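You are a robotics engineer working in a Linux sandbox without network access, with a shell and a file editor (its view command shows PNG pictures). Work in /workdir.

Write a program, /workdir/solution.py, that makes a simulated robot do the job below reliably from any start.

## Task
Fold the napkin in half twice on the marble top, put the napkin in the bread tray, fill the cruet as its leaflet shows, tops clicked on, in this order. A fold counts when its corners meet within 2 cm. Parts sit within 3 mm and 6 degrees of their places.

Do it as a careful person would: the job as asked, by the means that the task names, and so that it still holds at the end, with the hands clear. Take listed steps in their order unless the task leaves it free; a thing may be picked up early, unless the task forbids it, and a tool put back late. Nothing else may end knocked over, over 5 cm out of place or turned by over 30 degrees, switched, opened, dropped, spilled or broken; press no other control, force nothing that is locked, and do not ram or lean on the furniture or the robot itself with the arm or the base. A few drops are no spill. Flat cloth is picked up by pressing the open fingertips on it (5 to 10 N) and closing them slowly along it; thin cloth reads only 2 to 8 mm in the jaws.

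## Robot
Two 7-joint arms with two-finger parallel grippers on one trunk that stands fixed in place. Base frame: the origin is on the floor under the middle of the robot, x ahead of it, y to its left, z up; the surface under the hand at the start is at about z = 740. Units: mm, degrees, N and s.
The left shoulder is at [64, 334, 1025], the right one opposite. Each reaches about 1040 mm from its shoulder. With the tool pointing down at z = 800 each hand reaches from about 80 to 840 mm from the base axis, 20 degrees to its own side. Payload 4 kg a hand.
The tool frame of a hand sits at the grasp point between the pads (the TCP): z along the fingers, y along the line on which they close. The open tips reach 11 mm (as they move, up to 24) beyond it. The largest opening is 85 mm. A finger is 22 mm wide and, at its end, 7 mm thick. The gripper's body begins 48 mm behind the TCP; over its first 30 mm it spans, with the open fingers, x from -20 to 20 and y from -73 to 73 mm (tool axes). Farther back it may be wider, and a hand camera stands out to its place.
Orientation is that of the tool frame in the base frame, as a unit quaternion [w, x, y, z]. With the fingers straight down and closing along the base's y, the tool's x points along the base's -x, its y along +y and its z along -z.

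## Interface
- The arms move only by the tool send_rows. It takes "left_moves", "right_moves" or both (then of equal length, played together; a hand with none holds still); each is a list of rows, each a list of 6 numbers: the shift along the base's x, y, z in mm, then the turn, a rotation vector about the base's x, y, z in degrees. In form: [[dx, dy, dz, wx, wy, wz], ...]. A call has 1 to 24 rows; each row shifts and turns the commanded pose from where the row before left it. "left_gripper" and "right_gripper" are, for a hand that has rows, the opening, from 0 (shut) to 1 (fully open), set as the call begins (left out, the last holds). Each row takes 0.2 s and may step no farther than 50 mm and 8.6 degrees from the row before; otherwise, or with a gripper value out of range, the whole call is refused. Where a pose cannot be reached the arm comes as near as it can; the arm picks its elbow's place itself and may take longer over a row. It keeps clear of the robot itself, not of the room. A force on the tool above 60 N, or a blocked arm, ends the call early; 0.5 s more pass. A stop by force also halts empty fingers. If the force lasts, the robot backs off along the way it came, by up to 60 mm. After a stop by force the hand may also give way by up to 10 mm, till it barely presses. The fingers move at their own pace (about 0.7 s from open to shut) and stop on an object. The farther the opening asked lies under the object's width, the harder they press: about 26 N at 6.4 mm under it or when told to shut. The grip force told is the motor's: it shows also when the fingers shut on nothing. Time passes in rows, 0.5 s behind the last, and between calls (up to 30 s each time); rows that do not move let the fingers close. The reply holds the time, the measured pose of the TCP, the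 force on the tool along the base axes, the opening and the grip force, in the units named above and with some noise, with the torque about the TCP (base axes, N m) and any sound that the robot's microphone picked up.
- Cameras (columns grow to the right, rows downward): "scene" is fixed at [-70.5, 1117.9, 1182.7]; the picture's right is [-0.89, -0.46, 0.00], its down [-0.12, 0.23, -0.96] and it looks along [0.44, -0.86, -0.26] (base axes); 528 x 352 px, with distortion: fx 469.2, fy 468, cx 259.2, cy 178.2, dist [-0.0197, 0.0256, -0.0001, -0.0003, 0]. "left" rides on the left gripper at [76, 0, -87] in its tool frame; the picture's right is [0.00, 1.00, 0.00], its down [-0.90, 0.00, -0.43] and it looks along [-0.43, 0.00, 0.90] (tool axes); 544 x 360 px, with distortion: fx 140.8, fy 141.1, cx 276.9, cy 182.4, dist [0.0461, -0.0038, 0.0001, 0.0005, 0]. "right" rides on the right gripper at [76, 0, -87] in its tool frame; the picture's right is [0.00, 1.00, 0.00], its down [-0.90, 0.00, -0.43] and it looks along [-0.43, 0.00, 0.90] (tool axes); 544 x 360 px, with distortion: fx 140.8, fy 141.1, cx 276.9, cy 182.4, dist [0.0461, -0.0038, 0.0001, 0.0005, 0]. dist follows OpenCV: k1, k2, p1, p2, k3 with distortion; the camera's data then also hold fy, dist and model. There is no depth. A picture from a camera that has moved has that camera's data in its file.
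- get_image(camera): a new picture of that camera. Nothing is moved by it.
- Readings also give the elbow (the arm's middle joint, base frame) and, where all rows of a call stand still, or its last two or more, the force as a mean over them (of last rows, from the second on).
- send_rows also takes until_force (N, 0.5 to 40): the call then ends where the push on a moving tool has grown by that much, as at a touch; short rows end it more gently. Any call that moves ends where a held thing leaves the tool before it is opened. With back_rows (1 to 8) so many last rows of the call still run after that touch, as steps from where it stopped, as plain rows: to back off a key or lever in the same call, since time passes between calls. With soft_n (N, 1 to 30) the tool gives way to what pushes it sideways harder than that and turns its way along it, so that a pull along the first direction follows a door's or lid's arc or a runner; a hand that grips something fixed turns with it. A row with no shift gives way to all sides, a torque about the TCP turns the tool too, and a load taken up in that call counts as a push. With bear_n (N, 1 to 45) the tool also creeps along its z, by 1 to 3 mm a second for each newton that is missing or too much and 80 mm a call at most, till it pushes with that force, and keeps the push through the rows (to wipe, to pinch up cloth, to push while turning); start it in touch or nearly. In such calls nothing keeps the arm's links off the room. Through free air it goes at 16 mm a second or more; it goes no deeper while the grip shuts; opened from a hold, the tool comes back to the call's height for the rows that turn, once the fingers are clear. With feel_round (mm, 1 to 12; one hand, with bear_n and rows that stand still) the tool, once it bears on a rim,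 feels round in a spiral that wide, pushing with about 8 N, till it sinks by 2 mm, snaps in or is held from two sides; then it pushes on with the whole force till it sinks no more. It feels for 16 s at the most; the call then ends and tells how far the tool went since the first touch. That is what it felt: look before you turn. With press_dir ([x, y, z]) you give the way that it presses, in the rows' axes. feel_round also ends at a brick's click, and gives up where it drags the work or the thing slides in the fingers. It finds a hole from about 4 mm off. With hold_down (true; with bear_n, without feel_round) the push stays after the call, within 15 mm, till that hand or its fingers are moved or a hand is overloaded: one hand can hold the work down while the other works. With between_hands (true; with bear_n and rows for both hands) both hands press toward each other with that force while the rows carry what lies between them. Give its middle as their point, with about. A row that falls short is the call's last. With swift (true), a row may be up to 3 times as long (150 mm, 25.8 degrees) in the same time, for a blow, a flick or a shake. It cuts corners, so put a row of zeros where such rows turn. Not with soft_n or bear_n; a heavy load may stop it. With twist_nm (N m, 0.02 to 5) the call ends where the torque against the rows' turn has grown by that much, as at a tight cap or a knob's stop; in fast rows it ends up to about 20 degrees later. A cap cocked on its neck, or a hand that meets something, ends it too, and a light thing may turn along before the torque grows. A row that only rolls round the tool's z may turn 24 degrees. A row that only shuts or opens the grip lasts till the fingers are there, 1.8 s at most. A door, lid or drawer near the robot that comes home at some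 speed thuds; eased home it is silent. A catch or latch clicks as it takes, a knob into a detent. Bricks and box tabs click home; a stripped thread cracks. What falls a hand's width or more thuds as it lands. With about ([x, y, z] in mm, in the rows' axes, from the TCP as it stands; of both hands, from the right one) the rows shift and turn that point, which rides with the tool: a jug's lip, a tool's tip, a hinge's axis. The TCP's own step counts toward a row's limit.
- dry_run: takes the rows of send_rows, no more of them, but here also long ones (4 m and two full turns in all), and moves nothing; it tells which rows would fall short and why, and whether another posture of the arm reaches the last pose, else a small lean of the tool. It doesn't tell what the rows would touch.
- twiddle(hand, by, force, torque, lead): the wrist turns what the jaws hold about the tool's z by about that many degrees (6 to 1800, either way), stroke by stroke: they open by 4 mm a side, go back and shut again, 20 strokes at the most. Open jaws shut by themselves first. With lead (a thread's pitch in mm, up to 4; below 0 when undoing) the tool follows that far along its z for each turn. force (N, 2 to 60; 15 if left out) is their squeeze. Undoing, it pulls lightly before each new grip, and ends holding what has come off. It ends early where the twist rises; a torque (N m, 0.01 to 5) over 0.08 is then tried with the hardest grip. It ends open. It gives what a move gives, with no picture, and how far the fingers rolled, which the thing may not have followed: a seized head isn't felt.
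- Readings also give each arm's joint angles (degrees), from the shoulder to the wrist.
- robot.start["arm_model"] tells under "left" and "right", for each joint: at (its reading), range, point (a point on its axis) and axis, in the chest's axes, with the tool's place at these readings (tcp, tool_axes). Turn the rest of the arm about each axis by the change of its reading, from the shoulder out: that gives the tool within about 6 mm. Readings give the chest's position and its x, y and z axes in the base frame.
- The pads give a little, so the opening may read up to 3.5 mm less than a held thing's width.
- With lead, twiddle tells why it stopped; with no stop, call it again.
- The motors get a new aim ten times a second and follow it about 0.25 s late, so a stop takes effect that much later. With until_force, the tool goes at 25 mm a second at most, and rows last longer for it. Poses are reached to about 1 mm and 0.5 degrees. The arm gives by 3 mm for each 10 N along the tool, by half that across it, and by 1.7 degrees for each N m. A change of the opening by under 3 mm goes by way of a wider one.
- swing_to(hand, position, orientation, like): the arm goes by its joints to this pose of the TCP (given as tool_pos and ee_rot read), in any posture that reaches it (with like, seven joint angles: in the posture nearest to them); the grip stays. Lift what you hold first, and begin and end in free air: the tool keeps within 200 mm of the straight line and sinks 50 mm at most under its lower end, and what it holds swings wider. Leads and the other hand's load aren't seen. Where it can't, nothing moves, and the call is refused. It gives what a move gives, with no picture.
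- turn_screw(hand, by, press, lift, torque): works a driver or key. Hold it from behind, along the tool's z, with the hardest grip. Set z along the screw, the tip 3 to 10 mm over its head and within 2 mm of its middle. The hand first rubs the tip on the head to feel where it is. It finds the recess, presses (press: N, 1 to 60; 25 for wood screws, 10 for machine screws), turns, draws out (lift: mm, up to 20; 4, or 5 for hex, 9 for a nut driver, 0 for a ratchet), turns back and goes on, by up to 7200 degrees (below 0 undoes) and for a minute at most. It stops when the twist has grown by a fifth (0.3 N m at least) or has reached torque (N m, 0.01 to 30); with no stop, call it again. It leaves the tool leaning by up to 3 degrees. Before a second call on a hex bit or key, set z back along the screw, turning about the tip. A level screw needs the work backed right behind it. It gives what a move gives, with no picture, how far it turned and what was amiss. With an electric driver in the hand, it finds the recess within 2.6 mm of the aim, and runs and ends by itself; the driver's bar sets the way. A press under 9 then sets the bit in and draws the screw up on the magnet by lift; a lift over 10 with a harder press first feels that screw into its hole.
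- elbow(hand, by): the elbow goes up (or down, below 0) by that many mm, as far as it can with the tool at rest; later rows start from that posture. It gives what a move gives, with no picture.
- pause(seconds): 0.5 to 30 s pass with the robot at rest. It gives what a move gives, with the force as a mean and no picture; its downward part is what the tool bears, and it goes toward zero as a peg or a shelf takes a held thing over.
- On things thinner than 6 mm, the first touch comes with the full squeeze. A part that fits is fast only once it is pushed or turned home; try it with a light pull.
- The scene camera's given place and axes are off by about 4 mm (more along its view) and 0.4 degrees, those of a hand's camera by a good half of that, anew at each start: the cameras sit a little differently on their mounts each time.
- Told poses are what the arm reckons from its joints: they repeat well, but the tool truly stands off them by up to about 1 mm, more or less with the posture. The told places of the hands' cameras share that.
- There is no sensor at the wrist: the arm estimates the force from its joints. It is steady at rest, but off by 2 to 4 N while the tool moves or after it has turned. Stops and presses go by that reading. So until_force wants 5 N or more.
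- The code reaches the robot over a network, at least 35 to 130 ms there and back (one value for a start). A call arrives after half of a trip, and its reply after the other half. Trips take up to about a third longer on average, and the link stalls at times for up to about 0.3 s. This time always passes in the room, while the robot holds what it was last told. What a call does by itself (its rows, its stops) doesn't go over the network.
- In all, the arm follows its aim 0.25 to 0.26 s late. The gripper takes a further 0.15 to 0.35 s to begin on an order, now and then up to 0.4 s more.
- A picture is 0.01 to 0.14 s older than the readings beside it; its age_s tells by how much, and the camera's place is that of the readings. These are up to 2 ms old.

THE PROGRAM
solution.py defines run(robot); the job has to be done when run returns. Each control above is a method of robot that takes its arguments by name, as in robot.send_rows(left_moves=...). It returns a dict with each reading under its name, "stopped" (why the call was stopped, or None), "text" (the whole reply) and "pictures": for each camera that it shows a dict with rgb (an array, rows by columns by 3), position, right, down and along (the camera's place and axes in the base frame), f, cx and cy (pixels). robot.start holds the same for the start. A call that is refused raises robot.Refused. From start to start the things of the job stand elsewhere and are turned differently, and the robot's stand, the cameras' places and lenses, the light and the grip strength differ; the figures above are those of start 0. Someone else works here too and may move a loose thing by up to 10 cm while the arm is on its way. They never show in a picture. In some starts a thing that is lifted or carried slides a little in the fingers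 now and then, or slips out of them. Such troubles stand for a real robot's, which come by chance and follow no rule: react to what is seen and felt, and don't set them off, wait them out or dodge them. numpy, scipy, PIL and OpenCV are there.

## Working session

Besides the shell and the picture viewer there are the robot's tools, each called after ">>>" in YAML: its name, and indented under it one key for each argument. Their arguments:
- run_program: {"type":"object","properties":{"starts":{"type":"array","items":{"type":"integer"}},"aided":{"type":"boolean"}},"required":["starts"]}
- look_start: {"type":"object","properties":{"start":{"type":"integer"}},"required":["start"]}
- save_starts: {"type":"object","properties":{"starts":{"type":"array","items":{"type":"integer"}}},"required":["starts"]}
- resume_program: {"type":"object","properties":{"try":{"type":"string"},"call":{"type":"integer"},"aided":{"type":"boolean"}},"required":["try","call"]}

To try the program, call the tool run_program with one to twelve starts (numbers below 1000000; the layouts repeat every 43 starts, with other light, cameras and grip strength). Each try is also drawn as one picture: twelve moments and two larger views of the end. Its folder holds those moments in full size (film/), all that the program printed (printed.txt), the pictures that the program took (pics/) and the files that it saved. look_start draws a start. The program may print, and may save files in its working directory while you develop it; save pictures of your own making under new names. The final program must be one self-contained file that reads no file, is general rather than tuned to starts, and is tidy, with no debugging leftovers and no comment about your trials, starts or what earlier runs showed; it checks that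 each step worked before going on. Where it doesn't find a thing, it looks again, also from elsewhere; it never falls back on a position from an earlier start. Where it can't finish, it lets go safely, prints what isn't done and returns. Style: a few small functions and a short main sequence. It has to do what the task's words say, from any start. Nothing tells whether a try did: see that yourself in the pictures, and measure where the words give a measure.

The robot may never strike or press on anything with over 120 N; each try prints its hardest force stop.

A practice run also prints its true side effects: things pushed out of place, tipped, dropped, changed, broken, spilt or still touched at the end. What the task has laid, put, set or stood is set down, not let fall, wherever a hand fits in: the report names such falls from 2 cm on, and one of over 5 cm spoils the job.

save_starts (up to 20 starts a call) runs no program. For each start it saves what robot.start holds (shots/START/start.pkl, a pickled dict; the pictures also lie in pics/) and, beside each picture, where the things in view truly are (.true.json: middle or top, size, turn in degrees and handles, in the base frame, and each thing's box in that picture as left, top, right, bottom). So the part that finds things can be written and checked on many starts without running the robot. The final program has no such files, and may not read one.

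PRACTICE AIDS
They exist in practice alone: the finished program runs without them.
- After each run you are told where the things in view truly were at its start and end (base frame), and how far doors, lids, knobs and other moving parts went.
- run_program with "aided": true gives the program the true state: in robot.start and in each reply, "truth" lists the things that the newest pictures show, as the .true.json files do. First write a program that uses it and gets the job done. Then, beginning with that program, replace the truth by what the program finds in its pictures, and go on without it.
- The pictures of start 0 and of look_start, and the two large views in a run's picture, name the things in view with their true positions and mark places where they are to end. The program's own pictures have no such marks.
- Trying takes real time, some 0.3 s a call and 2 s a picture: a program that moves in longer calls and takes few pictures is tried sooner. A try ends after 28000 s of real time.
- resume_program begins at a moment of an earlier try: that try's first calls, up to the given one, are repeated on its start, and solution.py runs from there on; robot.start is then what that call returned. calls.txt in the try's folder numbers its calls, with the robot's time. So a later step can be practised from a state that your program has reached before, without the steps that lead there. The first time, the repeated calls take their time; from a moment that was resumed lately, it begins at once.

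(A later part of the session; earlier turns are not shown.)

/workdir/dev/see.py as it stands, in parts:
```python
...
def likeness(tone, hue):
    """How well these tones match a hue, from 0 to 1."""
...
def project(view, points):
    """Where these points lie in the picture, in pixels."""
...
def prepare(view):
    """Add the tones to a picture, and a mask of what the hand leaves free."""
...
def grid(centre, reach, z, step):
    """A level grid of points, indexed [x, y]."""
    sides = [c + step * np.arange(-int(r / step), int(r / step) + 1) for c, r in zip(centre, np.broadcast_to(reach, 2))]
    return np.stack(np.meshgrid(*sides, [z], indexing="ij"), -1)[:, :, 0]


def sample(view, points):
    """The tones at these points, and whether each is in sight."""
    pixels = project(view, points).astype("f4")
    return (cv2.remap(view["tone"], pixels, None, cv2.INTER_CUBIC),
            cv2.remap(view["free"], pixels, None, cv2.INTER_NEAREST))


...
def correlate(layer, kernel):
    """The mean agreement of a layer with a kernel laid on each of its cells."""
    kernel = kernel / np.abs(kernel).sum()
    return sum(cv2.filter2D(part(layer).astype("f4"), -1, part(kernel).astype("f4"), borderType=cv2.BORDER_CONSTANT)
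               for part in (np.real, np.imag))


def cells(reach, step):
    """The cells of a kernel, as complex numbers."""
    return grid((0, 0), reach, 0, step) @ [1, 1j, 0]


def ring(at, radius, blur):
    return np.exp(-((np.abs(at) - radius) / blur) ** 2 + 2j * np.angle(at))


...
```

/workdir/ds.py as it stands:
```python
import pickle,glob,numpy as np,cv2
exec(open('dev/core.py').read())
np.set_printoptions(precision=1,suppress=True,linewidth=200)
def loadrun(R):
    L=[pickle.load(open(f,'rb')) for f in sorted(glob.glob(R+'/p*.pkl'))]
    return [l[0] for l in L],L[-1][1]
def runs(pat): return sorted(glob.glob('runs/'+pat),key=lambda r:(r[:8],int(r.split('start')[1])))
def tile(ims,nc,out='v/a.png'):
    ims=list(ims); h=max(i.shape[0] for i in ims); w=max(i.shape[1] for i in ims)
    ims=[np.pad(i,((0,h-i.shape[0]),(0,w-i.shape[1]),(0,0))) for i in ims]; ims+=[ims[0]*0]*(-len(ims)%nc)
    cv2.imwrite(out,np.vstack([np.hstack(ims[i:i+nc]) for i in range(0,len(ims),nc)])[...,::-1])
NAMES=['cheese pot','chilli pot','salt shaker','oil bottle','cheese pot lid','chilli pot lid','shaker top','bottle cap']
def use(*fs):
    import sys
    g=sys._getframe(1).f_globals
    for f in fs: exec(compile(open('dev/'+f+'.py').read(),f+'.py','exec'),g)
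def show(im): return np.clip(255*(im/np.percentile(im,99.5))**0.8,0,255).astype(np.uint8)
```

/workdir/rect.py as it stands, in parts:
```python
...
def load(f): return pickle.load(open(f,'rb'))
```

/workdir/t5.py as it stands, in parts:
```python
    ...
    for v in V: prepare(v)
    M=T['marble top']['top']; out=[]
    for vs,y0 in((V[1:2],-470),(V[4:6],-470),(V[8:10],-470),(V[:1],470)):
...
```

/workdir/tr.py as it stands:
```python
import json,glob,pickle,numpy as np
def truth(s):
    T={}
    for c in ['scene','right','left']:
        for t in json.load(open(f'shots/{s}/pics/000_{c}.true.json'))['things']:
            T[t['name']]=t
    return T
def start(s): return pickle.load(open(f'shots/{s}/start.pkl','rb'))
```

View /workdir/v/a.png

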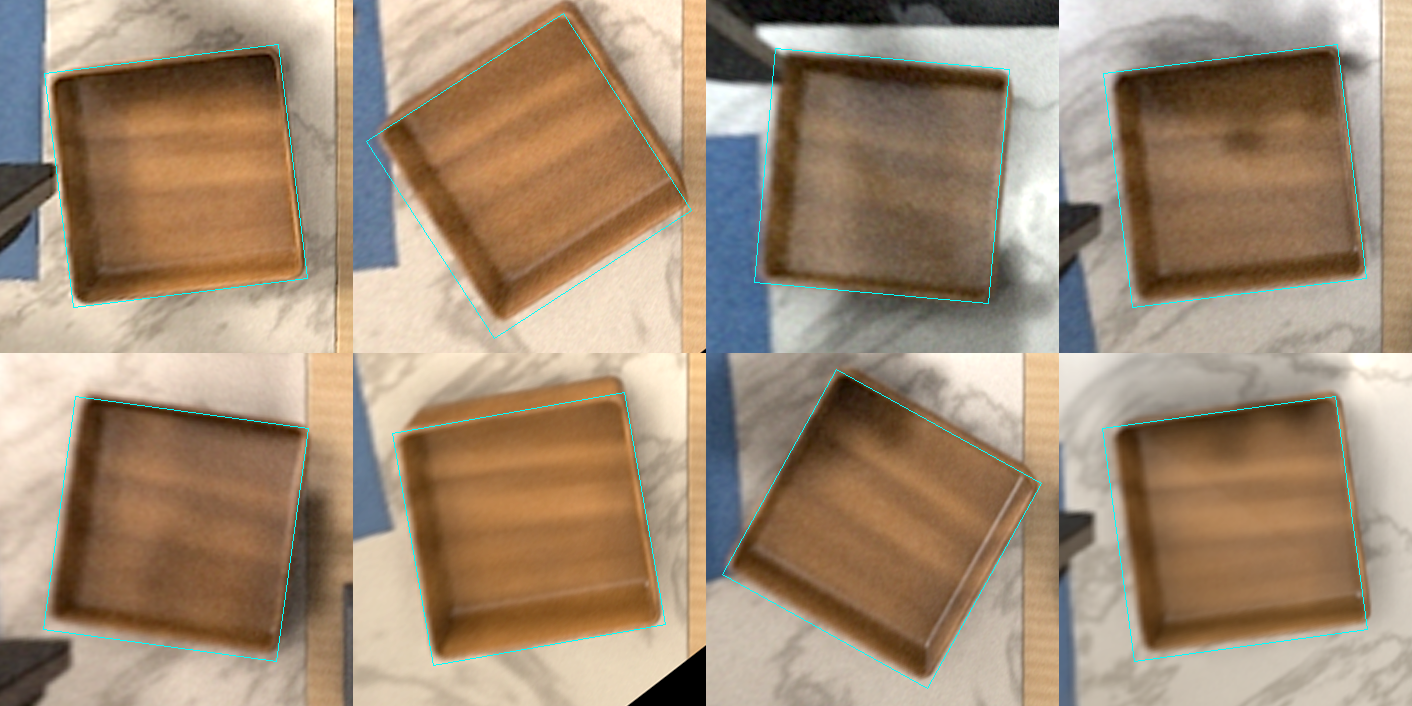

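```bash
cd /workdir && cat > t6.py <<'E'
from ds import *
import sys
use('see')
np.set_printoptions(precision=2)
def field(view,points,floor,cw):
    step=points[1,0,0]-points[0,0,0]
    tone,free=sample(view,points); tone=cv2.GaussianBlur(tone,(0,0),.5/step)*[1,cw,cw]
    gx,gy=np.gradient(tone,step,axis=(0,1)); s=gx+1j*gy
    return free*(s**2).sum(-1)/((abs(s)**2).sum(-1)+floor**2),tone,free
def pin(view,kind,c,z,floor,cw,blur):
    step=.4; P=grid(c,36,z,step); e,tone,free=field(view,P,floor,cw); at=cells(28,step)
    if free[40:-40,40:-40].min()==0: return None
    cam=view['position']; to=complex(*(cam[:2]-c)); H=cam[2]-z
    if kind[0]=='rings': k=sum(ring(at,r,blur) for r in kind[1]); S=correlate(e,k)
    if kind[0]=='cyl':
        _,r,h,r2=kind; near=(at*to.conjugate()).real>0
        k=np.where(near,ring(at-to*h/(H+h),r2*H/(H+h),blur),ring(at,r,blur)); S=correlate(e,k)
    if kind[0]=='dots':
        l=tone[...,0].astype('f4'); b=cv2.morphologyEx(l,cv2.MORPH_BLACKHAT,cv2.getStructuringElement(2,(13,13))); b=b/(b+.1)
        k=np.exp(-((abs(at)-kind[1])/blur)**2+6j*np.angle(at)); S=np.hypot(correlate(b+0j,k.real+0j),correlate(b+0j,k.imag+0j))
    n=75; S=S[n:-n,n:-n]; S=cv2.resize(S,None,fx=4,fy=4,interpolation=cv2.INTER_CUBIC); i=np.array(np.unravel_index(S.argmax(),S.shape))
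    return P[n,n,:2]+((i+.5)/4-.5)*step,S.max()
K=[('cheese pot',('rings',(14,17.5)),794),('chilli pot',('rings',(14,17.5)),794),('salt shaker',('rings',(14.3,17.5)),810),('oil bottle',('rings',(5.2,9)),842),
('cheese pot lid',('cyl',20,13,20.5),753),('chilli pot lid',('cyl',20,13,20.5),753),('shaker top',('dots',7.5),758),('bottle cap',('cyl',11.7,16,12),756)]+[('w%d'%i,('rings',(21,)),762) for i in range(4)]
D=[]
for R in runs('021*'):
    V,T=loadrun(R); S=T['cruet stand']
    for i,w in enumerate(WELLS*np.exp(1j*np.radians(S['yaw']))): T['w%d'%i]={'centre':np.array(S['centre'][:2])+[w.real,w.imag]}
    for v in V[3:]: prepare(v)
    D.append((V[3:],T))
def evaluate(K,floor,cw,blur,verbose=False):
    obs=[]
    for s,(V,T) in enumerate(D):
        for j,(n,kind,z) in enumerate(K):
            c=np.array(T[n]['centre'][:2])
            for v in V:
                if np.linalg.norm(v['position'][:2]-c)<.7*(v['position'][2]-z):
                    r=pin(v,kind,c,z,floor,cw,blur)
                    if r: obs.append((s,j,v,r[0],c,z,r[1]))
    nS,nJ=len(D),len(K); A=[];b=[]
    for s,j,v,p,c,z,q in obs:
        Rm=v['tool'][1].as_matrix(); d=np.r_[p,z]-v['position']; Pm=np.c_[np.eye(2),-d[:2]/d[2]]
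        row=np.zeros((2,nS*6+nS*nJ*2+nJ)); row[:,s*6:s*6+3]=Pm@Rm; row[:,s*6+3:s*6+6]=Pm@np.cross(Rm.T,d).T*np.pi/180
        o=nS*6+(s*nJ+j)*2; row[:,o:o+2]=-np.eye(2); row[:,-nJ+j]=d[:2]/d[2]; A.append(row); b.append(c-p)
    A=np.vstack(A); b=np.hstack(b); pri=np.diag(.3/np.r_[np.tile([2,2,2,.25,.25,.25],nS),np.full(nS*nJ*2,.6),np.full(nJ,5)]); w=np.ones(len(b))
    for it in range(6):
        x=np.linalg.lstsq(np.vstack([A*w[:,None],pri]),np.r_[b*w,np.zeros(len(pri))],rcond=None)[0]; r=A@x-b; w=1/np.sqrt(1+(r/.6)**2)
    r=np.linalg.norm(r.reshape(-1,2),axis=1); J=np.array([o[1] for o in obs]); Q=np.array([o[6] for o in obs])
    print(floor,cw,blur,' | '.join('%.2f %.1f'%(np.median(r[J==j]),np.percentile(r[J==j],93)) for j in range(nJ)))
    if verbose:
        print('dz',x[-nJ:],'n',np.bincount(J)); print('qmin',np.array([Q[J==j].min() for j in range(nJ)])); print(x[:nS*6].reshape(-1,6))
    return x[:nS*6].reshape(-1,6)
if __name__=='__main__':
    x=evaluate(K,.1,.6,1.,True); np.save('v/cal.npy',x)
    for a in [(.03,.6,1.),(.25,.6,1.),(.1,0,1.),(.1,1.2,1.),(.1,.6,.6),(.1,.6,1.5)]: evaluate(K,*a)
E
time python3 t6.py
```

```text
0.1 0.6 1.0 0.70 2.1 | 0.46 1.7 | 0.48 2.0 | 0.14 0.2 | 0.41 0.7 | 0.27 1.0 | 0.29 0.4 | 0.29 0.7 | 0.28 0.6 | 0.25 0.7 | 0.29 0.6 | 0.19 0.9
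dz [-6.42 -2.28 -2.89  0.44  0.19 -0.67  0.04 -0.2  -0.96 -1.19 -1.22 -1.12] n [18 21 20 12 26 32 31 27 27 36 37 32]
qmin [0.44 0.53 0.38 0.49 0.45 0.17 0.11 0.36 0.45 0.61 0.62 0.63]
[[ 2.44 -0.59 -3.76  0.22  0.08  0.02]
 [-0.07  0.28  2.26  0.02  0.05 -0.01]
 [-1.93 -1.01  5.68  0.04 -0.28 -0.33]
 [-3.56 -1.06 -1.83 -0.36 -0.27 -0.07]
 [ 0.48  1.8   0.02 -0.02  0.15  0.06]
 [-3.98  0.38  1.35  0.08 -0.17  0.  ]
 [-0.05 -0.69 -3.31 -0.31  0.17 -0.09]
 [ 2.22 -0.36 -2.91 -0.03 -0.16  0.24]
 [-2.72  0.49  2.7  -0.24 -0.01 -0.09]
 [-1.87  0.41  4.27 -0.05 -0.25  0.15]
 [-1.71 -1.31 -4.36 -0.12  0.25  0.12]
 [ 1.91 -0.09 -1.02  0.05  0.11 -0.08]]
0.03 0.6 1.0 0.53 1.8 | 0.51 2.0 | 0.69 1.8 | 0.16 0.2 | 0.39 0.9 | 0.28 0.9 | 0.25 0.5 | 0.32 0.6 | 0.32 0.6 | 0.29 0.7 | 0.27 0.6 | 0.21 0.7
0.25 0.6 1.0 0.61 1.9 | 0.64 1.9 | 0.61 1.8 | 0.12 0.2 | 0.46 1.3 | 0.40 1.0 | 0.35 0.6 | 0.42 1.1 | 0.24 0.9 | 0.24 0.8 | 0.27 0.7 | 0.26 1.0
0.1 0 1.0 0.71 2.2 | 0.54 1.6 | 0.52 1.9 | 0.13 0.2 | 0.39 2.4 | 0.37 1.0 | 0.28 0.5 | 0.28 0.8 | 0.26 0.7 | 0.26 0.7 | 0.26 0.7 | 0.22 1.0
0.1 1.2 1.0 0.70 2.0 | 0.52 1.9 | 0.47 1.9 | 0.16 0.2 | 0.44 0.7 | 0.27 0.8 | 0.30 0.5 | 0.30 0.6 | 0.26 0.6 | 0.27 0.7 | 0.28 0.6 | 0.25 0.8
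0.1 0.6 0.6 0.92 2.3 | 0.54 1.3 | 0.54 2.3 | 0.17 0.3 | 0.38 0.7 | 0.27 0.9 | 0.30 0.4 | 0.26 0.8 | 0.31 0.7 | 0.25 0.7 | 0.26 0.7 | 0.20 0.8
0.1 0.6 1.5 0.53 1.2 | 0.47 1.4 | 0.39 1.5 | 0.12 0.2 | 0.45 0.8 | 0.28 0.9 | 0.26 0.6 | 0.30 0.7 | 0.29 0.7 | 0.27 0.7 | 0.24 0.6 | 0.25 1.0
real	0m31.344s
user	0m32.856s
sys	0m0.329s
```

```bash
cd /workdir && cat > t7.py <<'E'
from ds import *
use('see')
X=np.load('v/cal.npy')
def calibrated(R,s):
    V,T=loadrun(R)
    for v in V[1:2]+V[3:]:
        Rm=v['tool'][1]; v['position']=v['position']+Rm.apply(X[s,:3]); v['axes']=Rotation.from_rotvec(Rm.apply(X[s,3:]),degrees=True).apply(v['axes'])
    return [prepare(v) for v in V],T
if __name__=='__main__':
  ims={n:[] for n in NAMES[:3]}
  for s,R in enumerate(runs('021*')):
    V,T=calibrated(R,s)
    for n in NAMES[:3]:
        c=np.array(T[n]['centre'][:2]); z=T[n]['foot_top_z'][1]
        for v in V[3:]:
            d=v['position'][:2]-c
            if .3<np.linalg.norm(d)/(v['position'][2]-z)<.7 and len(ims[n])<16:
                P=grid((0,0),26,0,.3); q=(P@[1,1j,0])*complex(*d)/np.linalg.norm(d); P=np.stack([q.real+c[0],q.imag+c[1],q.real*0+z],-1)
                if sample(v,P)[1].min()>0:
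                    im=show(cv2.remap(v['rgb'],project(v,P).astype('f4'),None,2)).copy()
                    for a in range(0,360,30): cv2.circle(im,(int(86.5+16/.3*np.cos(np.radians(a))),int(86.5+16/.3*np.sin(np.radians(a)))),1,(0,0,255),-1)
                    ims[n].append(im); break
  tile(sum([(ims[n]+[ims[n][0]*0]*16)[:8] for n in NAMES[:3]],[]),8)
E
python3 t7.py
```

```text
(no output)
```

View /workdir/v/a.png

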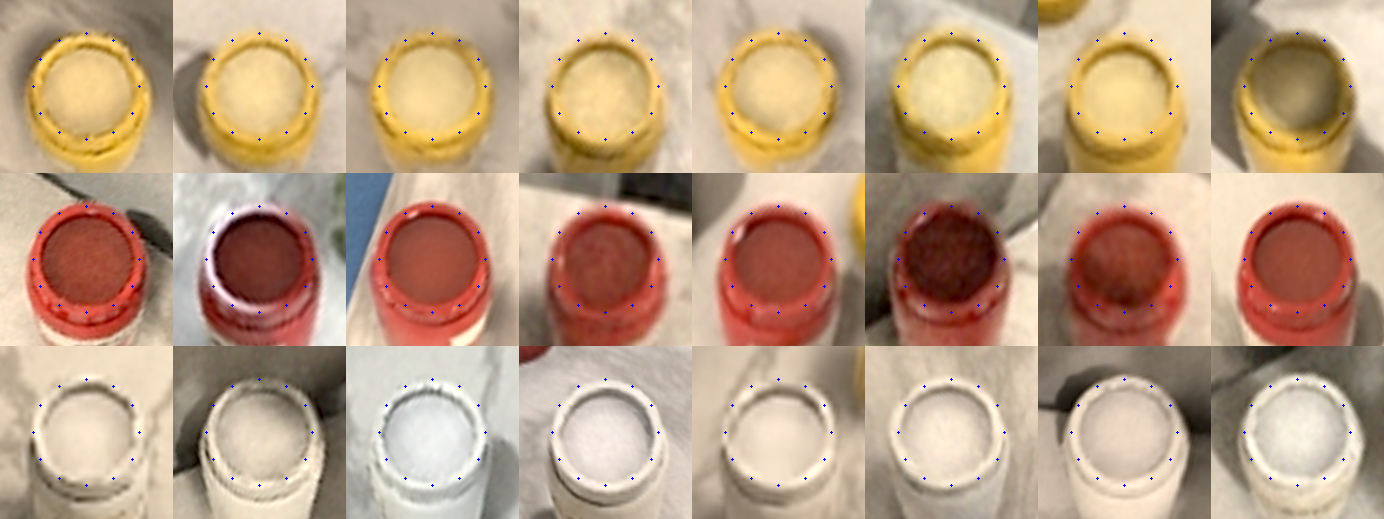

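```bash
cd /workdir && python3 - <<'E'
s=open('t6.py').read()
s=s.replace("    if kind[0]=='dots':","""    if kind[0]=='mouth':
        _,r,w,r2=kind; l=tone[...,0]+(2*tone[...,1]-tone[...,2])/3/max(cw,1e-6); gx,gy=np.gradient(l,step); g=gx+1j*gy; g=g/np.hypot(abs(g),floor)
        S=correlate(g,(ring(at,r,blur)-w*ring(at,r2,blur))*np.exp(-1j*np.angle(at)))
    if kind[0]=='dots':""")
s=s.replace("np.tile([2,2,2,.25,.25,.25],nS)","np.tile([2.5,2.5,4,.25,.25,.25],nS)")
open('t6.py','w').write(s)
E
cat > t8.py <<'E'
from t6 import *
for r,w,r2,fl,bl in [(14,0,17.3,.1,1),(14,.5,17.3,.1,1),(14,1,17.3,.1,1),(13.5,0,17.3,.1,1),(14.5,0,17.3,.1,1),(14,0,17.3,.04,1),(14,.5,17.3,.04,1),(14,0,17.3,.2,1),(14,0,17.3,.1,.6)]:
    K2=[(n,('mouth',r,w,r2),z) for n,k,z in K[:3]]+[('oil bottle',('mouth',5.2,0,9),842)]+K[4:]
    print(r,w,r2,end=' : '); x=evaluate(K2,fl,.6,bl,r==14 and fl==.1 and bl==1 and w<.6)
E
time python3 t8.py | grep -v '^ *\['
```

```text
14 0 17.3 : 0.1 0.6 1 0.19 0.4 | 0.15 0.6 | 0.26 0.5 | 0.17 0.3 | 0.34 0.7 | 0.28 1.0 | 0.29 0.5 | 0.25 0.7 | 0.38 0.7 | 0.27 0.7 | 0.25 0.6 | 0.22 0.8
dz [ 0.06 -0.06 -0.5   0.02 -0.02 -0.73 -0.14 -0.53 -1.16 -1.36 -1.39 -1.32] n [18 21 20 12 26 32 31 27 27 36 37 32]
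qmin [0.25 0.7  0.4  0.83 0.45 0.17 0.11 0.36 0.45 0.61 0.62 0.63]
14 0.5 17.3 : 0.1 0.6 1 0.17 0.4 | 0.25 0.7 | 0.30 0.5 | 0.17 0.3 | 0.32 0.7 | 0.28 1.0 | 0.29 0.5 | 0.25 0.7 | 0.39 0.7 | 0.27 0.7 | 0.25 0.6 | 0.22 0.8
dz [ 0.1   0.23 -0.59 -0.01 -0.02 -0.76 -0.16 -0.54 -1.18 -1.37 -1.41 -1.35] n [18 21 20 12 26 32 31 27 27 36 37 32]
qmin [0.33 0.41 0.42 0.83 0.45 0.17 0.11 0.36 0.45 0.61 0.62 0.63]
14 1 17.3 : 0.1 0.6 1 0.22 0.4 | 0.26 0.8 | 0.28 0.5 | 0.18 0.3 | 0.32 0.7 | 0.29 1.0 | 0.29 0.5 | 0.24 0.7 | 0.41 0.7 | 0.27 0.7 | 0.25 0.6 | 0.21 0.8
13.5 0 17.3 : 0.1 0.6 1 0.25 0.5 | 0.20 0.5 | 0.29 0.6 | 0.15 0.3 | 0.36 0.7 | 0.28 1.0 | 0.28 0.5 | 0.26 0.7 | 0.36 0.7 | 0.24 0.7 | 0.24 0.5 | 0.22 0.7
14.5 0 17.3 : 0.1 0.6 1 0.19 0.4 | 0.24 0.9 | 0.30 0.5 | 0.18 0.3 | 0.32 0.7 | 0.29 1.0 | 0.30 0.5 | 0.25 0.7 | 0.39 0.7 | 0.27 0.7 | 0.26 0.6 | 0.21 0.8
14 0 17.3 : 0.04 0.6 1 0.20 0.4 | 0.27 0.7 | 0.27 0.5 | 0.18 0.3 | 0.35 0.8 | 0.27 1.0 | 0.29 0.5 | 0.27 0.7 | 0.40 0.6 | 0.28 0.7 | 0.26 0.6 | 0.21 0.7
14 0.5 17.3 : 0.04 0.6 1 0.24 0.4 | 0.29 0.8 | 0.27 0.5 | 0.19 0.3 | 0.36 0.8 | 0.27 1.0 | 0.29 0.5 | 0.27 0.7 | 0.41 0.6 | 0.29 0.7 | 0.24 0.6 | 0.20 0.7
14 0 17.3 : 0.2 0.6 1 0.18 0.4 | 0.18 0.6 | 0.26 0.5 | 0.12 0.2 | 0.42 1.1 | 0.35 1.1 | 0.28 0.5 | 0.36 0.8 | 0.35 0.9 | 0.29 0.7 | 0.24 0.6 | 0.24 1.0
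14 0 17.3 : 0.1 0.6 0.6 0.15 0.4 | 0.20 0.5 | 0.28 0.4 | 0.15 0.3 | 0.32 0.7 | 0.24 1.0 | 0.29 0.5 | 0.23 0.7 | 0.32 0.7 | 0.24 0.7 | 0.22 0.6 | 0.20 0.7
real	0m41.746s
user	0m43.524s
sys	0m0.377s
```

```bash
cd /workdir && cat > t9.py <<'E'
from t7 import *
import sys,time
np.set_printoptions(precision=2)
def slope(layer,step):
    gx,gy=np.gradient(cv2.GaussianBlur(layer,(0,0),.5/step),step,axis=(0,1)); return gx+1j*gy
def f_edges(t,step,fl):
    s=slope(t*np.float32([1,.6,.6]),step); return (s**2).sum(-1)/((abs(s)**2).sum(-1)+fl**2)
def f_mouth(t,step,fl):
    g=slope(t@np.float32([1,2/3,-1/3]),step); return g/np.hypot(abs(g),fl)
def f_dots(t,step,fl):
    n=int(2.6/step)*2+1; b=cv2.morphologyEx(t[...,0].copy(),cv2.MORPH_BLACKHAT,cv2.getStructuringElement(2,(n,n))); return b/(b+.1)
def over(V,P,f,fl,hue):
    e=c=0;tot=1e-3; step=P[1,0,0]-P[0,0,0]
    for v in V:
        t,free=sample(v,P); d=P-v['position']; w=free/(1+(np.linalg.norm(d,axis=-1)/260)**6)
        e=e+w*f(t,step,fl); c=c+w*likeness(t,hue); tot=tot+w
    return e/(tot+.1),c/(tot+.1)
def score(V,n,centre,reach,step=1.,fl=.05):
    i=NAMES.index(n); hue=[YELLOW,RED,GREY,GREEN][i%4]; z=[794,794,810,842,752,752,758,754][i]; r=[14,14,14,5.2,20,20,7.5,11.7][i]
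    P=grid(centre,reach,z,step); at=cells(24,step)
    if i<4:
        e,c=over(V,P,f_mouth,fl,hue); S=correlate(e,ring(at,r,1.2)*np.exp(-1j*np.angle(at))); C=correlate(c,1.*(abs(at)<r+4))
    elif i==6:
        e,c=over(V,P,f_dots,fl,hue); k=ring(at,r,1.)*np.exp(4j*np.angle(at)); S=np.hypot(correlate(e,k.real),correlate(e,k.imag))*3; C=correlate(c,1.*(abs(at)<18))
        e2,_=over(V,grid(centre,reach,750,step),f_edges,fl,hue); S=np.sqrt(S*np.maximum(correlate(e2,ring(at,19.5,1.5)),0))
    else:
        e,c=over(V,P,f_edges,fl,hue); S=correlate(e,ring(at,r,1.5)); C=correlate(c,1.*(abs(at)<r-2))
    return P,np.maximum(S,0)*C
if __name__=='__main__':
  sel=eval(sys.argv[1])
  for s,R in enumerate(runs('021*')):
    V,T=calibrated(R,s); M=T['marble top']['top']; f=M[0]-350; w=M[1]-485; out=[]; t0=time.time()
    for n in NAMES:
        P,S=score([V[i] for i in sel],n,(f+230,(w-30)/2),(250,(-30-w)/2+10)); c=np.array(T[n]['centre'][:2]); d=np.linalg.norm(P[...,:2]-c,axis=-1)
        S[np.linalg.norm(P[...,:2]-T['cruet stand']['centre'][:2],axis=-1)<80]=0
        S[(P[...,0]>f+445)|(P[...,1]<w+20)|(P[...,0]<f+15)]=0
        out.append('%.2f/%.2f'%(S[d<4].max(),S[d>12].max()))
    print(R[-7:],' '.join(out),'%.1f'%(time.time()-t0))
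E
python3 t9.py "range(3,13)"; python3 t9.py "[1,4,5,7,10,12]"
```

```text
_start0 0.34/0.07 0.70/0.10 0.41/0.34 0.69/0.08 0.67/0.22 0.00/0.13 0.30/0.15 0.47/0.12 4.2
_start1 0.24/0.07 0.64/0.09 0.39/0.22 0.67/0.17 0.70/0.16 0.68/0.17 0.56/0.16 0.47/0.15 3.7
_start5 0.40/0.07 0.67/0.08 0.42/0.30 0.70/0.12 0.61/0.17 0.49/0.22 0.35/0.14 0.56/0.07 4.3
_start8 0.36/0.07 0.67/0.10 0.56/0.32 0.63/0.07 0.68/0.22 0.66/0.14 0.44/0.15 0.49/0.14 4.0
start10 0.33/0.12 0.65/0.11 0.42/0.33 0.76/0.22 0.56/0.22 0.49/0.20 0.42/0.16 0.57/0.19 4.9
start15 0.30/0.07 0.67/0.07 0.53/0.26 0.70/0.11 0.50/0.20 0.63/0.16 0.44/0.14 0.49/0.14 3.7
start16 0.32/0.08 0.73/0.08 0.45/0.31 0.72/0.12 0.61/0.24 0.71/0.22 0.46/0.16 0.57/0.15 3.9
start19 0.34/0.11 0.71/0.12 0.45/0.29 0.74/0.17 0.68/0.19 0.64/0.13 0.42/0.15 0.42/0.12 4.1
start23 0.39/0.15 0.71/0.09 0.42/0.24 0.71/0.09 0.66/0.32 0.66/0.17 0.40/0.14 0.60/0.09 4.3
start25 0.31/0.07 0.68/0.06 0.40/0.31 0.79/0.11 0.61/0.25 0.69/0.24 0.47/0.13 0.50/0.13 4.2
start37 0.41/0.08 0.65/0.09 0.46/0.26 0.80/0.12 0.63/0.23 0.73/0.31 0.46/0.17 0.51/0.10 3.9
start38 0.36/0.08 0.60/0.13 0.42/0.31 0.61/0.09 0.51/0.25 0.68/0.17 0.45/0.16 0.45/0.08 4.3
_start0 0.28/0.14 0.56/0.18 0.33/0.29 0.77/0.15 0.67/0.13 0.00/0.20 0.30/0.15 0.49/0.10 3.1
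_start1 0.34/0.09 0.62/0.12 0.32/0.38 0.74/0.23 0.66/0.16 0.63/0.28 0.55/0.16 0.43/0.22 2.7
_start5 0.38/0.12 0.64/0.10 0.44/0.33 0.69/0.19 0.61/0.22 0.49/0.23 0.35/0.16 0.57/0.14 3.2
_start8 0.37/0.09 0.59/0.14 0.55/0.46 0.69/0.08 0.66/0.21 0.66/0.30 0.43/0.15 0.40/0.15 3.3
start10 0.29/0.07 0.61/0.12 0.40/0.32 0.60/0.24 0.50/0.27 0.48/0.20 0.42/0.16 0.59/0.16 3.2
start15 0.25/0.08 0.66/0.11 0.54/0.29 0.75/0.22 0.32/0.26 0.55/0.20 0.47/0.15 0.47/0.12 2.5
start16 0.16/0.09 0.71/0.09 0.16/0.34 0.77/0.11 0.58/0.28 0.71/0.27 0.32/0.14 0.52/0.15 2.6
start19 0.39/0.09 0.63/0.16 0.47/0.34 0.72/0.26 0.62/0.27 0.60/0.19 0.42/0.15 0.32/0.22 2.5
start23 0.39/0.21 0.70/0.11 0.30/0.35 0.72/0.32 0.63/0.54 0.61/0.24 0.30/0.15 0.61/0.14 2.7
start25 0.31/0.09 0.65/0.10 0.34/0.39 0.78/0.17 0.60/0.31 0.45/0.19 0.48/0.13 0.52/0.17 2.7
start37 0.32/0.10 0.62/0.14 0.45/0.42 0.80/0.20 0.40/0.20 0.68/0.43 0.49/0.14 0.40/0.12 2.6
start38 0.28/0.09 0.50/0.16 0.44/0.24 0.59/0.11 0.50/0.18 0.63/0.18 0.47/0.17 0.46/0.14 3.0
```

```bash
cd /workdir && sed -i 's/S=correlate(e,ring(at,r,1.2)\*np.exp(-1j\*np.angle(at)));/S=correlate(e,(ring(at,r,1.2)-(i==2)*WW*ring(at,17.5,1.2))*np.exp(-1j*np.angle(at)));/; s/^import sys,time/import sys,time; WW=float(sys.argv[2]); FL=float(sys.argv[3])/; s/fl=.05/fl=FL/; s/for n in NAMES:/for n in eval(sys.argv[4]):/' t9.py && for a in "1 .05" "0.7 .05" "1 .02" "1 .1"; do echo $a; for sel in "range(3,13)" "[1,4,5,7,10,12]"; do python3 t9.py $sel $a "NAMES[2:3]" | awk '{printf "%s ",$2}'; echo; done; done
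```

```text
1 .05
0.46/0.12 0.46/0.15 0.49/0.14 0.59/0.17 0.48/0.14 0.62/0.15 0.50/0.13 0.53/0.14 0.58/0.14 0.41/0.15 0.57/0.13 0.52/0.11 
0.42/0.13 0.28/0.14 0.50/0.16 0.57/0.14 0.45/0.15 0.62/0.15 0.11/0.16 0.37/0.14 0.49/0.14 0.39/0.14 0.53/0.17 0.47/0.13 
0.7 .05
0.45/0.14 0.45/0.14 0.48/0.13 0.59/0.18 0.48/0.14 0.61/0.16 0.50/0.12 0.52/0.13 0.56/0.12 0.41/0.15 0.55/0.12 0.51/0.12 
0.41/0.13 0.29/0.16 0.49/0.15 0.57/0.19 0.44/0.15 0.61/0.14 0.12/0.17 0.39/0.15 0.46/0.14 0.38/0.16 0.52/0.22 0.46/0.15 
1 .02
0.50/0.16 0.50/0.18 0.54/0.16 0.64/0.20 0.55/0.17 0.70/0.17 0.55/0.17 0.59/0.17 0.62/0.18 0.45/0.18 0.64/0.14 0.57/0.15 
0.46/0.18 0.32/0.18 0.55/0.20 0.62/0.17 0.50/0.18 0.70/0.19 0.13/0.23 0.41/0.19 0.53/0.19 0.42/0.20 0.59/0.19 0.52/0.20 
1 .1
0.38/0.10 0.40/0.12 0.41/0.11 0.50/0.13 0.39/0.11 0.51/0.11 0.42/0.09 0.45/0.11 0.52/0.10 0.34/0.12 0.46/0.12 0.44/0.09 
0.35/0.11 0.23/0.12 0.42/0.13 0.48/0.12 0.36/0.11 0.50/0.11 0.09/0.11 0.31/0.11 0.43/0.11 0.33/0.13 0.43/0.15 0.38/0.11 
```

```bash
cd /workdir && for r in runs/018*; do echo $r; grep -v TXT $r/printed.txt | cut -c1-150; done; python3 - <<'E'
from tr import *
for s in range(43):
    T=truth(s); n=T['napkin']; c=np.array(n['own_corners'])[:,:2]; u=c[3]-c[0]+c[2]-c[1]; a=np.degrees(np.arctan2(u[1],u[0])); t=T['tray']
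    print(s,n['centre'][:2],round(a),t['top'][:2],round((t['yaw']+45)%90-45),int(t['top'][0]-n['centre'][0]),'front',T['marble top']['top'][0]-350,end=' | ' if s%2==0 else '\n')
E
```

```text
runs/018_start133
56 13 736 80 200
fold1 [[3, -2, 0], [-2, 0, 6]] 754.0 0.51
fold2 4.8 [[-2, 3, 1], [1, -2, 3], [3, 4, 4]] 759.0 0.27
   lifted [(2.7, 24.8)]
up [[-2, 3, 1], [1, 0, 2], [2, 9, 3]] 820.0 0.18
rim [[2, 3, 1], [0, 0, 2], [9, 1, 2]] 830.0 0.17
laid [[2, 3, 1], [1, 3, 2], [17, 4, 3]] 779.0 0.21
done [[2, 3, 1], [1, 3, 2], [15, 3, 3]] 777.0 0.23
SPREAD 16
runs/018_start176
76 24 736 100 150
fold1 [[3, -2, 0], [-1, 2, 1]] 753.0 0.51
fold2 3.5 [[-2, 2, 1], [-4, -8, 2], [-13, -7, 3]] 758.0 0.26
   lifted [(3.5, 12.4)]
up [[-2, 0, 1], [-2, -8, 1], [-9, -8, 2]] 847.0 0.14
rim [[0, 2, 1], [-10, 1, 1], [-14, 9, 2]] 837.0 0.15
laid [[0, 3, 1], [-6, 9, 2], [-5, 13, 3]] 783.0 0.2
done [[0, 2, 1], [-6, 8, 2], [-5, 12, 3]] 780.0 0.23
SPREAD 12
runs/018_start219
64 18 736 240 0
fold1 [[4, -3, 0], [-1, 4, 1]] 752.0 0.51
fold2 2.7 [[-1, 4, 1], [2, -4, 2], [6, 4, 8]] 761.0 0.26
   lifted [(2.7, 44.0)]
up [[23, 2, 15], [29, -11, 17], [36, -11, 30]] 978.0 0.12
laid [[4, 9, 2], [-2, 14, 3], [19, 5, 7]] 788.0 0.18
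done [[2, 9, 1], [-5, 14, 1], [11, 5, 3]] 789.0 0.19
SPREAD 18
runs/018_start4
64 18 736 80 150
fold1 [[6, -4, 1], [-25, 10, 21]] 762.0 0.5
fold2 2.8 [[-17, 5, 12], [0, -13, 16], [-19, -11, 15]] 761.0 0.26
   lifted [(2.8, 34.7)]
up [[-22, 4, 13], [-9, -13, 19], [-22, -6, 20]] 826.0 0.19
rim [[-2, 22, 13], [-16, 7, 19], [-13, 18, 18]] 836.0 0.18
laid [[5, 27, 17], [-9, 14, 24], [-1, 18, 25]] 779.0 0.22
done [[4, 27, 17], [-9, 14, 25], [-1, 18, 25]] 778.0 0.24
SPREAD 31
runs/018_start47
64 18 736 120 150
fold1 [[4, -3, 0], [0, 1, 2]] 753.0 0.51
fold2 3.9 [[-1, 1, 1], [1, -3, 2], [2, 2, 3]] 757.0 0.26
   lifted [(3.1, 21.5)]
up [[-2, 1, 1], [-3, 0, 1], [-3, 8, 2]] 862.0 0.15
rim [[-2, 4, 0], [-2, 6, 1], [9, 7, 2]] 832.0 0.16
laid [[-2, 4, 0], [-1, 7, 2], [15, 7, 2]] 779.0 0.22
done [[-2, 4, 0], [-1, 7, 2], [14, 6, 3]] 779.0 0.23
SPREAD 15
runs/018_start90
64 18 736 240 230
fold1 [[4, -2, 0], [-1, 2, 6]] 752.0 0.51
fold2 3.7 [[-1, 2, 1], [2, -4, 3], [3, 2, 3]] 758.0 0.26
   lifted [(3.0, 35.8)]
up [[3, 0, 5], [4, -3, 5], [8, -4, 19]] 983.0 0.12
rim [[-3, -21, 4], [-7, -21, 6], [1, -18, 13]] 831.0 0.15
laid [[0, 6, 1], [-2, 9, 2], [13, 7, 3]] 778.0 0.21
done [[0, 5, 1], [-2, 8, 2], [13, 7, 3]] 776.0 0.24
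SPREAD 15
0 [555.0, -18.0] -3 [596.0, 265.0] 7 41 front 343.0 | 1 [700.0, 29.0] 3 [716.0, 318.0] 33 16 front 393.0
2 [652.0, -69.0] 9 [719.0, 214.0] 14 67 front 393.0 | 3 [501.0, -23.0] 12 [642.0, 278.0] -21 141 front 243.0
4 [571.0, 44.0] 6 [591.0, 344.0] 12 20 front 293.0 | 5 [500.0, -19.0] 2 [393.0, 248.0] -5 -107 front 243.0
6 [525.0, 22.0] 9 [542.0, 316.0] 20 17 front 243.0 | 7 [508.0, -53.0] 4 [506.0, 230.0] -29 -2 front 243.0
8 [675.0, -24.0] 10 [561.0, 279.0] 7 -114 front 393.0 | 9 [631.0, -32.0] 3 [629.0, 274.0] 21 -2 front 343.0
10 [515.0, -89.0] 4 [483.0, 247.0] -8 -32 front 243.0 | 11 [590.0, 31.0] 9 [675.0, 303.0] -11 85 front 293.0
12 [584.0, 28.0] 6 [472.0, 288.0] -1 -112 front 293.0 | 13 [524.0, 16.0] 16 [444.0, 313.0] 15 -80 front 293.0
14 [665.0, 10.0] 4 [699.0, 308.0] 2 34 front 392.0 | 15 [690.0, 1.0] 12 [767.0, 311.0] 10 77 front 392.0
16 [540.0, 40.0] 5 [610.0, 327.0] -29 70 front 293.0 | 17 [547.0, -10.0] 6 [439.0, 256.0] -17 -108 front 243.0
18 [508.0, -15.0] 2 [469.0, 260.0] -25 -39 front 243.0 | 19 [685.0, -31.0] 2 [593.0, 285.0] 8 -92 front 393.0
20 [635.0, 28.0] -4 [532.0, 331.0] 1 -103 front 393.0 | 21 [442.0, 42.0] 6 [590.0, 336.0] 13 148 front 193.0
22 [648.0, 29.0] 3 [535.0, 332.0] 3 -113 front 393.0 | 23 [593.0, 20.0] 9 [759.0, 367.0] 4 166 front 393.0
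24 [542.0, 45.0] 4 [487.0, 304.0] 19 -55 front 243.0 | 25 [526.0, 34.0] 6 [432.0, 290.0] -5 -94 front 243.0
26 [446.0, -32.0] 3 [404.0, 278.0] -8 -42 front 193.0 | 27 [565.0, 11.0] 4 [642.0, 347.0] -13 77 front 293.0
28 [589.0, -23.0] 6 [461.0, 255.0] 9 -128 front 293.0 | 29 [589.0, 29.0] -4 [617.0, 302.0] 2 28 front 293.0
30 [585.0, 26.0] 0 [587.0, 350.0] -7 2 front 293.0 | 31 [628.0, -1.0] 5 [483.0, 259.0] -4 -145 front 343.0
32 [534.0, 4.0] 7 [499.0, 291.0] -5 -35 front 243.0 | 33 [542.0, 28.0] 7 [404.0, 331.0] 10 -138 front 243.0
34 [615.0, -20.0] -3 [528.0, 251.0] -9 -87 front 343.0 | 35 [623.0, 31.0] 7 [737.0, 362.0] -5 114 front 393.0
36 [628.0, 27.0] 5 [533.0, 319.0] -30 -95 front 343.0 | 37 [686.0, 20.0] 4 [614.0, 313.0] -20 -72 front 393.0
38 [622.0, -30.0] 5 [661.0, 311.0] 6 39 front 343.0 | 39 [550.0, -16.0] 10 [668.0, 252.0] -3 118 front 293.0
40 [689.0, 36.0] 0 [631.0, 293.0] 4 -58 front 393.0 | 41 [486.0, -79.0] 3 [542.0, 270.0] 1 56 front 243.0
42 [534.0, 6.0] 5 [493.0, 309.0] -7 -41 front 293.0 | 
```

```bash
cd /workdir && ls runs/018_start47; head -c 2500 runs/018_start47/calls.txt; python3 - <<'E'
from tr import *
from ds import NAMES
print(truth(4)['napkin']['own_corners'])
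for s in range(43):
    T=truth(s); n=T['napkin']; c=np.array(n['own_corners'])[:,:2]; u=c[3]-c[0]+c[2]-c[1]; u=u/np.linalg.norm(u); v=np.array([-u[1],u[0]])
    o=[]
    for k in NAMES+['cruet stand']:
        p=np.array(T[k]['centre'][:2]); d=p-c[1]; U,V=d@u,d@v
        r=66 if k=='cruet stand' else T[k]['size'][0]/2
        if V>-r-15: o.append('%s(%d,%d)'%(k.replace(' ','_'),U,V))
    p=c[2]+58*v+16*u
    print(s,'over reach %d'%(np.linalg.norm(p-[64,-334])-718),' '.join(o))
E
```

```text
calls.txt
film
film.png
p001_left.pkl
pics
printed.txt
solution.py
1 11.7 s swing_to
2 25.0 s swing_to
3 26.7 s send_rows
4 27.9 s send_rows
5 29.0 s send_rows
6 30.8 s send_rows
7 32.7 s send_rows
8 38.5 s send_rows
9 39.4 s send_rows
10 41.1 s send_rows
11 43.2 s send_rows
12 47.0 s send_rows
13 48.7 s send_rows
14 49.6 s send_rows
15 51.8 s send_rows
16 52.9 s send_rows
17 54.2 s send_rows
18 57.3 s send_rows
19 60.2 s send_rows
20 61.5 s send_rows
21 62.6 s send_rows
22 63.8 s send_rows
23 65.1 s send_rows
24 66.9 s send_rows
25 69.0 s send_rows
26 70.0 s send_rows
27 71.1 s send_rows
28 73.2 s send_rows
29 77.0 s send_rows
30 78.5 s send_rows
31 79.5 s send_rows
32 81.6 s send_rows
33 82.8 s send_rows
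34 83.9 s send_rows
35 88.0 s send_rows
36 89.4 s send_rows
37 90.4 s send_rows
38 91.5 s send_rows
39 92.7 s send_rows
40 95.1 s send_rows
41 96.9 s send_rows
42 102.8 s send_rows
43 104.5 s send_rows
44 106.2 s send_rows
45 109.0 s send_rows
46 110.5 s send_rows
47 114.0 s send_rows
48 115.5 s send_rows
49 117.1 s send_rows
50 118.2 s send_rows
51 119.6 s send_rows
52 119.6 s get_image
[[408.0, 170.0, 741.0], [437.0, -112.0, 741.0], [734.0, -90.0, 741.0], [703.0, 206.0, 741.0]]
0 over reach -30 chilli_pot_lid(19,29)
1 over reach 134 bottle_cap(-58,55)
2 over reach 73 salt_shaker(-36,-15)
3 over reach -50 
4 over reach 26 shaker_top(-67,58)
5 over reach -71 
6 over reach -17 cheese_pot(-73,28)
7 over reach -70 shaker_top(-56,-30)
8 over reach 109 
9 over reach 49 oil_bottle(-80,38)
10 over reach -73 chilli_pot(32,-32) bottle_cap(-50,-26)
11 over reach 49 
12 over reach 32 
13 over reach -3 shaker_top(-58,-10)
14 over reach 99 chilli_pot(-77,10)
15 over reach 136 salt_shaker(-14,-8)
16 over reach -1 
17 over reach -14 salt_shaker(-96,5)
18 over reach -63 
19 over reach 98 oil_bottle(-29,0) bottle_cap(257,-9)
20 over reach 56 bottle_cap(325,-25)
21 over reach -88 shaker_top(-22,-27)
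22 over reach 86 salt_shaker(-48,18)
23 over reach 45 salt_shaker(-7,60)
24 over reach -2 cheese_pot(-60,-26)
25 over reach -17 chilli_pot_lid(-77,27)
26 over reach -124 chilli_pot_lid(-39,22)
27 over reach 5 bottle_cap(-47,-26)
28 over reach 20 shaker_top(-47,-33)
29 over reach 13 
30 over reach 19 chilli_pot_lid(-52,-30)
31 over reach 61 cheese_pot_lid(-54,-18)
32 over reach -18 oil_bottle(-97,50)
33 over reach -2 
34 over reach 25 
35 over reach 72 
36 over reach 71 
37 over reach 121 
38 over reach 46 chilli_pot_lid(-86,-4)
39 over reach -4 bottle_cap(-48,17)
40 over reach 120 
41 over reach -100 
42 over reach -24 chilli_pot(-41,-20)
```

```bash
cd /workdir && python3 - <<'E'
import cv2,glob,numpy as np
f=sorted(glob.glob('runs/018_start47/film/*')); print(f)
im=cv2.imread('runs/018_start47/film.png'); print(im.shape)
E
grep -h NAP runs/00[5-9]*/printed.txt runs/01[0-2]*/printed.txt | head -12 | cut -c1-200
```

```text
['runs/018_start47/film/00_0s.png', 'runs/018_start47/film/01_25s.png', 'runs/018_start47/film/02_31s.png', 'runs/018_start47/film/03_47s.png', 'runs/018_start47/film/04_53s.png', 'runs/018_start47/film/05_67s.png', 'runs/018_start47/film/06_73s.png', 'runs/018_start47/film/07_84s.png', 'runs/018_start47/film/08_89s.png', 'runs/018_start47/film/09_103s.png', 'runs/018_start47/film/10_109s.png', 'runs/018_start47/film/11_120s.png']
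(1000, 1280, 3)
 NAP [[408.0, 170.0, 741.0], [437.0, -112.0, 741.0], [734.0, -90.0, 741.0], [703.0, 206.0, 741.0]] 757.0 1.0 {}
pinched NAP [[409.0, 179.0, 741.0], [450.0, -109.0, 741.0], [717.0, -102.0, 741.0], [703.0, 197.0, 741.0]] 754.0 0.98 {}
pinched NAP [[409.0, 179.0, 741.0], [450.0, -109.0, 741.0], [717.0, -102.0, 741.0], [703.0, 197.0, 741.0]] 754.0 0.98 {}
lifted NAP [[407.0, 179.0, 741.0], [456.0, -110.0, 753.0], [711.0, -107.0, 741.0], [703.0, 191.0, 741.0]] 780.0 0.97 {}
mid NAP [[436.0, 88.0, 741.0], [586.0, -102.0, 823.0], [709.0, -109.0, 741.0], [699.0, 190.0, 741.0]] 849.0 0.68 {}
end NAP [[495.0, 61.0, 741.0], [707.0, -94.0, 744.0], [710.0, -110.0, 741.0], [698.0, 189.0, 741.0]] 765.0 0.52 {}
open NAP [[495.0, 61.0, 741.0], [708.0, -94.0, 743.0], [712.0, -110.0, 741.0], [698.0, 189.0, 741.0]] 765.0 0.52 {}
up NAP [[495.0, 61.0, 741.0], [708.0, -94.0, 743.0], [712.0, -110.0, 741.0], [698.0, 189.0, 741.0]] 765.0 0.52 {}
 NAP [[408, 170, 741], [437, -112, 741], [734, -90, 741], [703, 206, 741]] 757.0 1.0 {}
pinched NAP [[408, 169, 740], [435, -110, 741], [730, -91, 741], [699, 206, 741]] 757.0 1.0 {}
lifted NAP [[405, 169, 741], [433, -114, 741], [730, -91, 741], [699, 206, 741]] 755.0 1.0 {}
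mid NAP [[405, 169, 741], [433, -114, 741], [730, -91, 741], [699, 206, 741]] 755.0 1.0 {}
```

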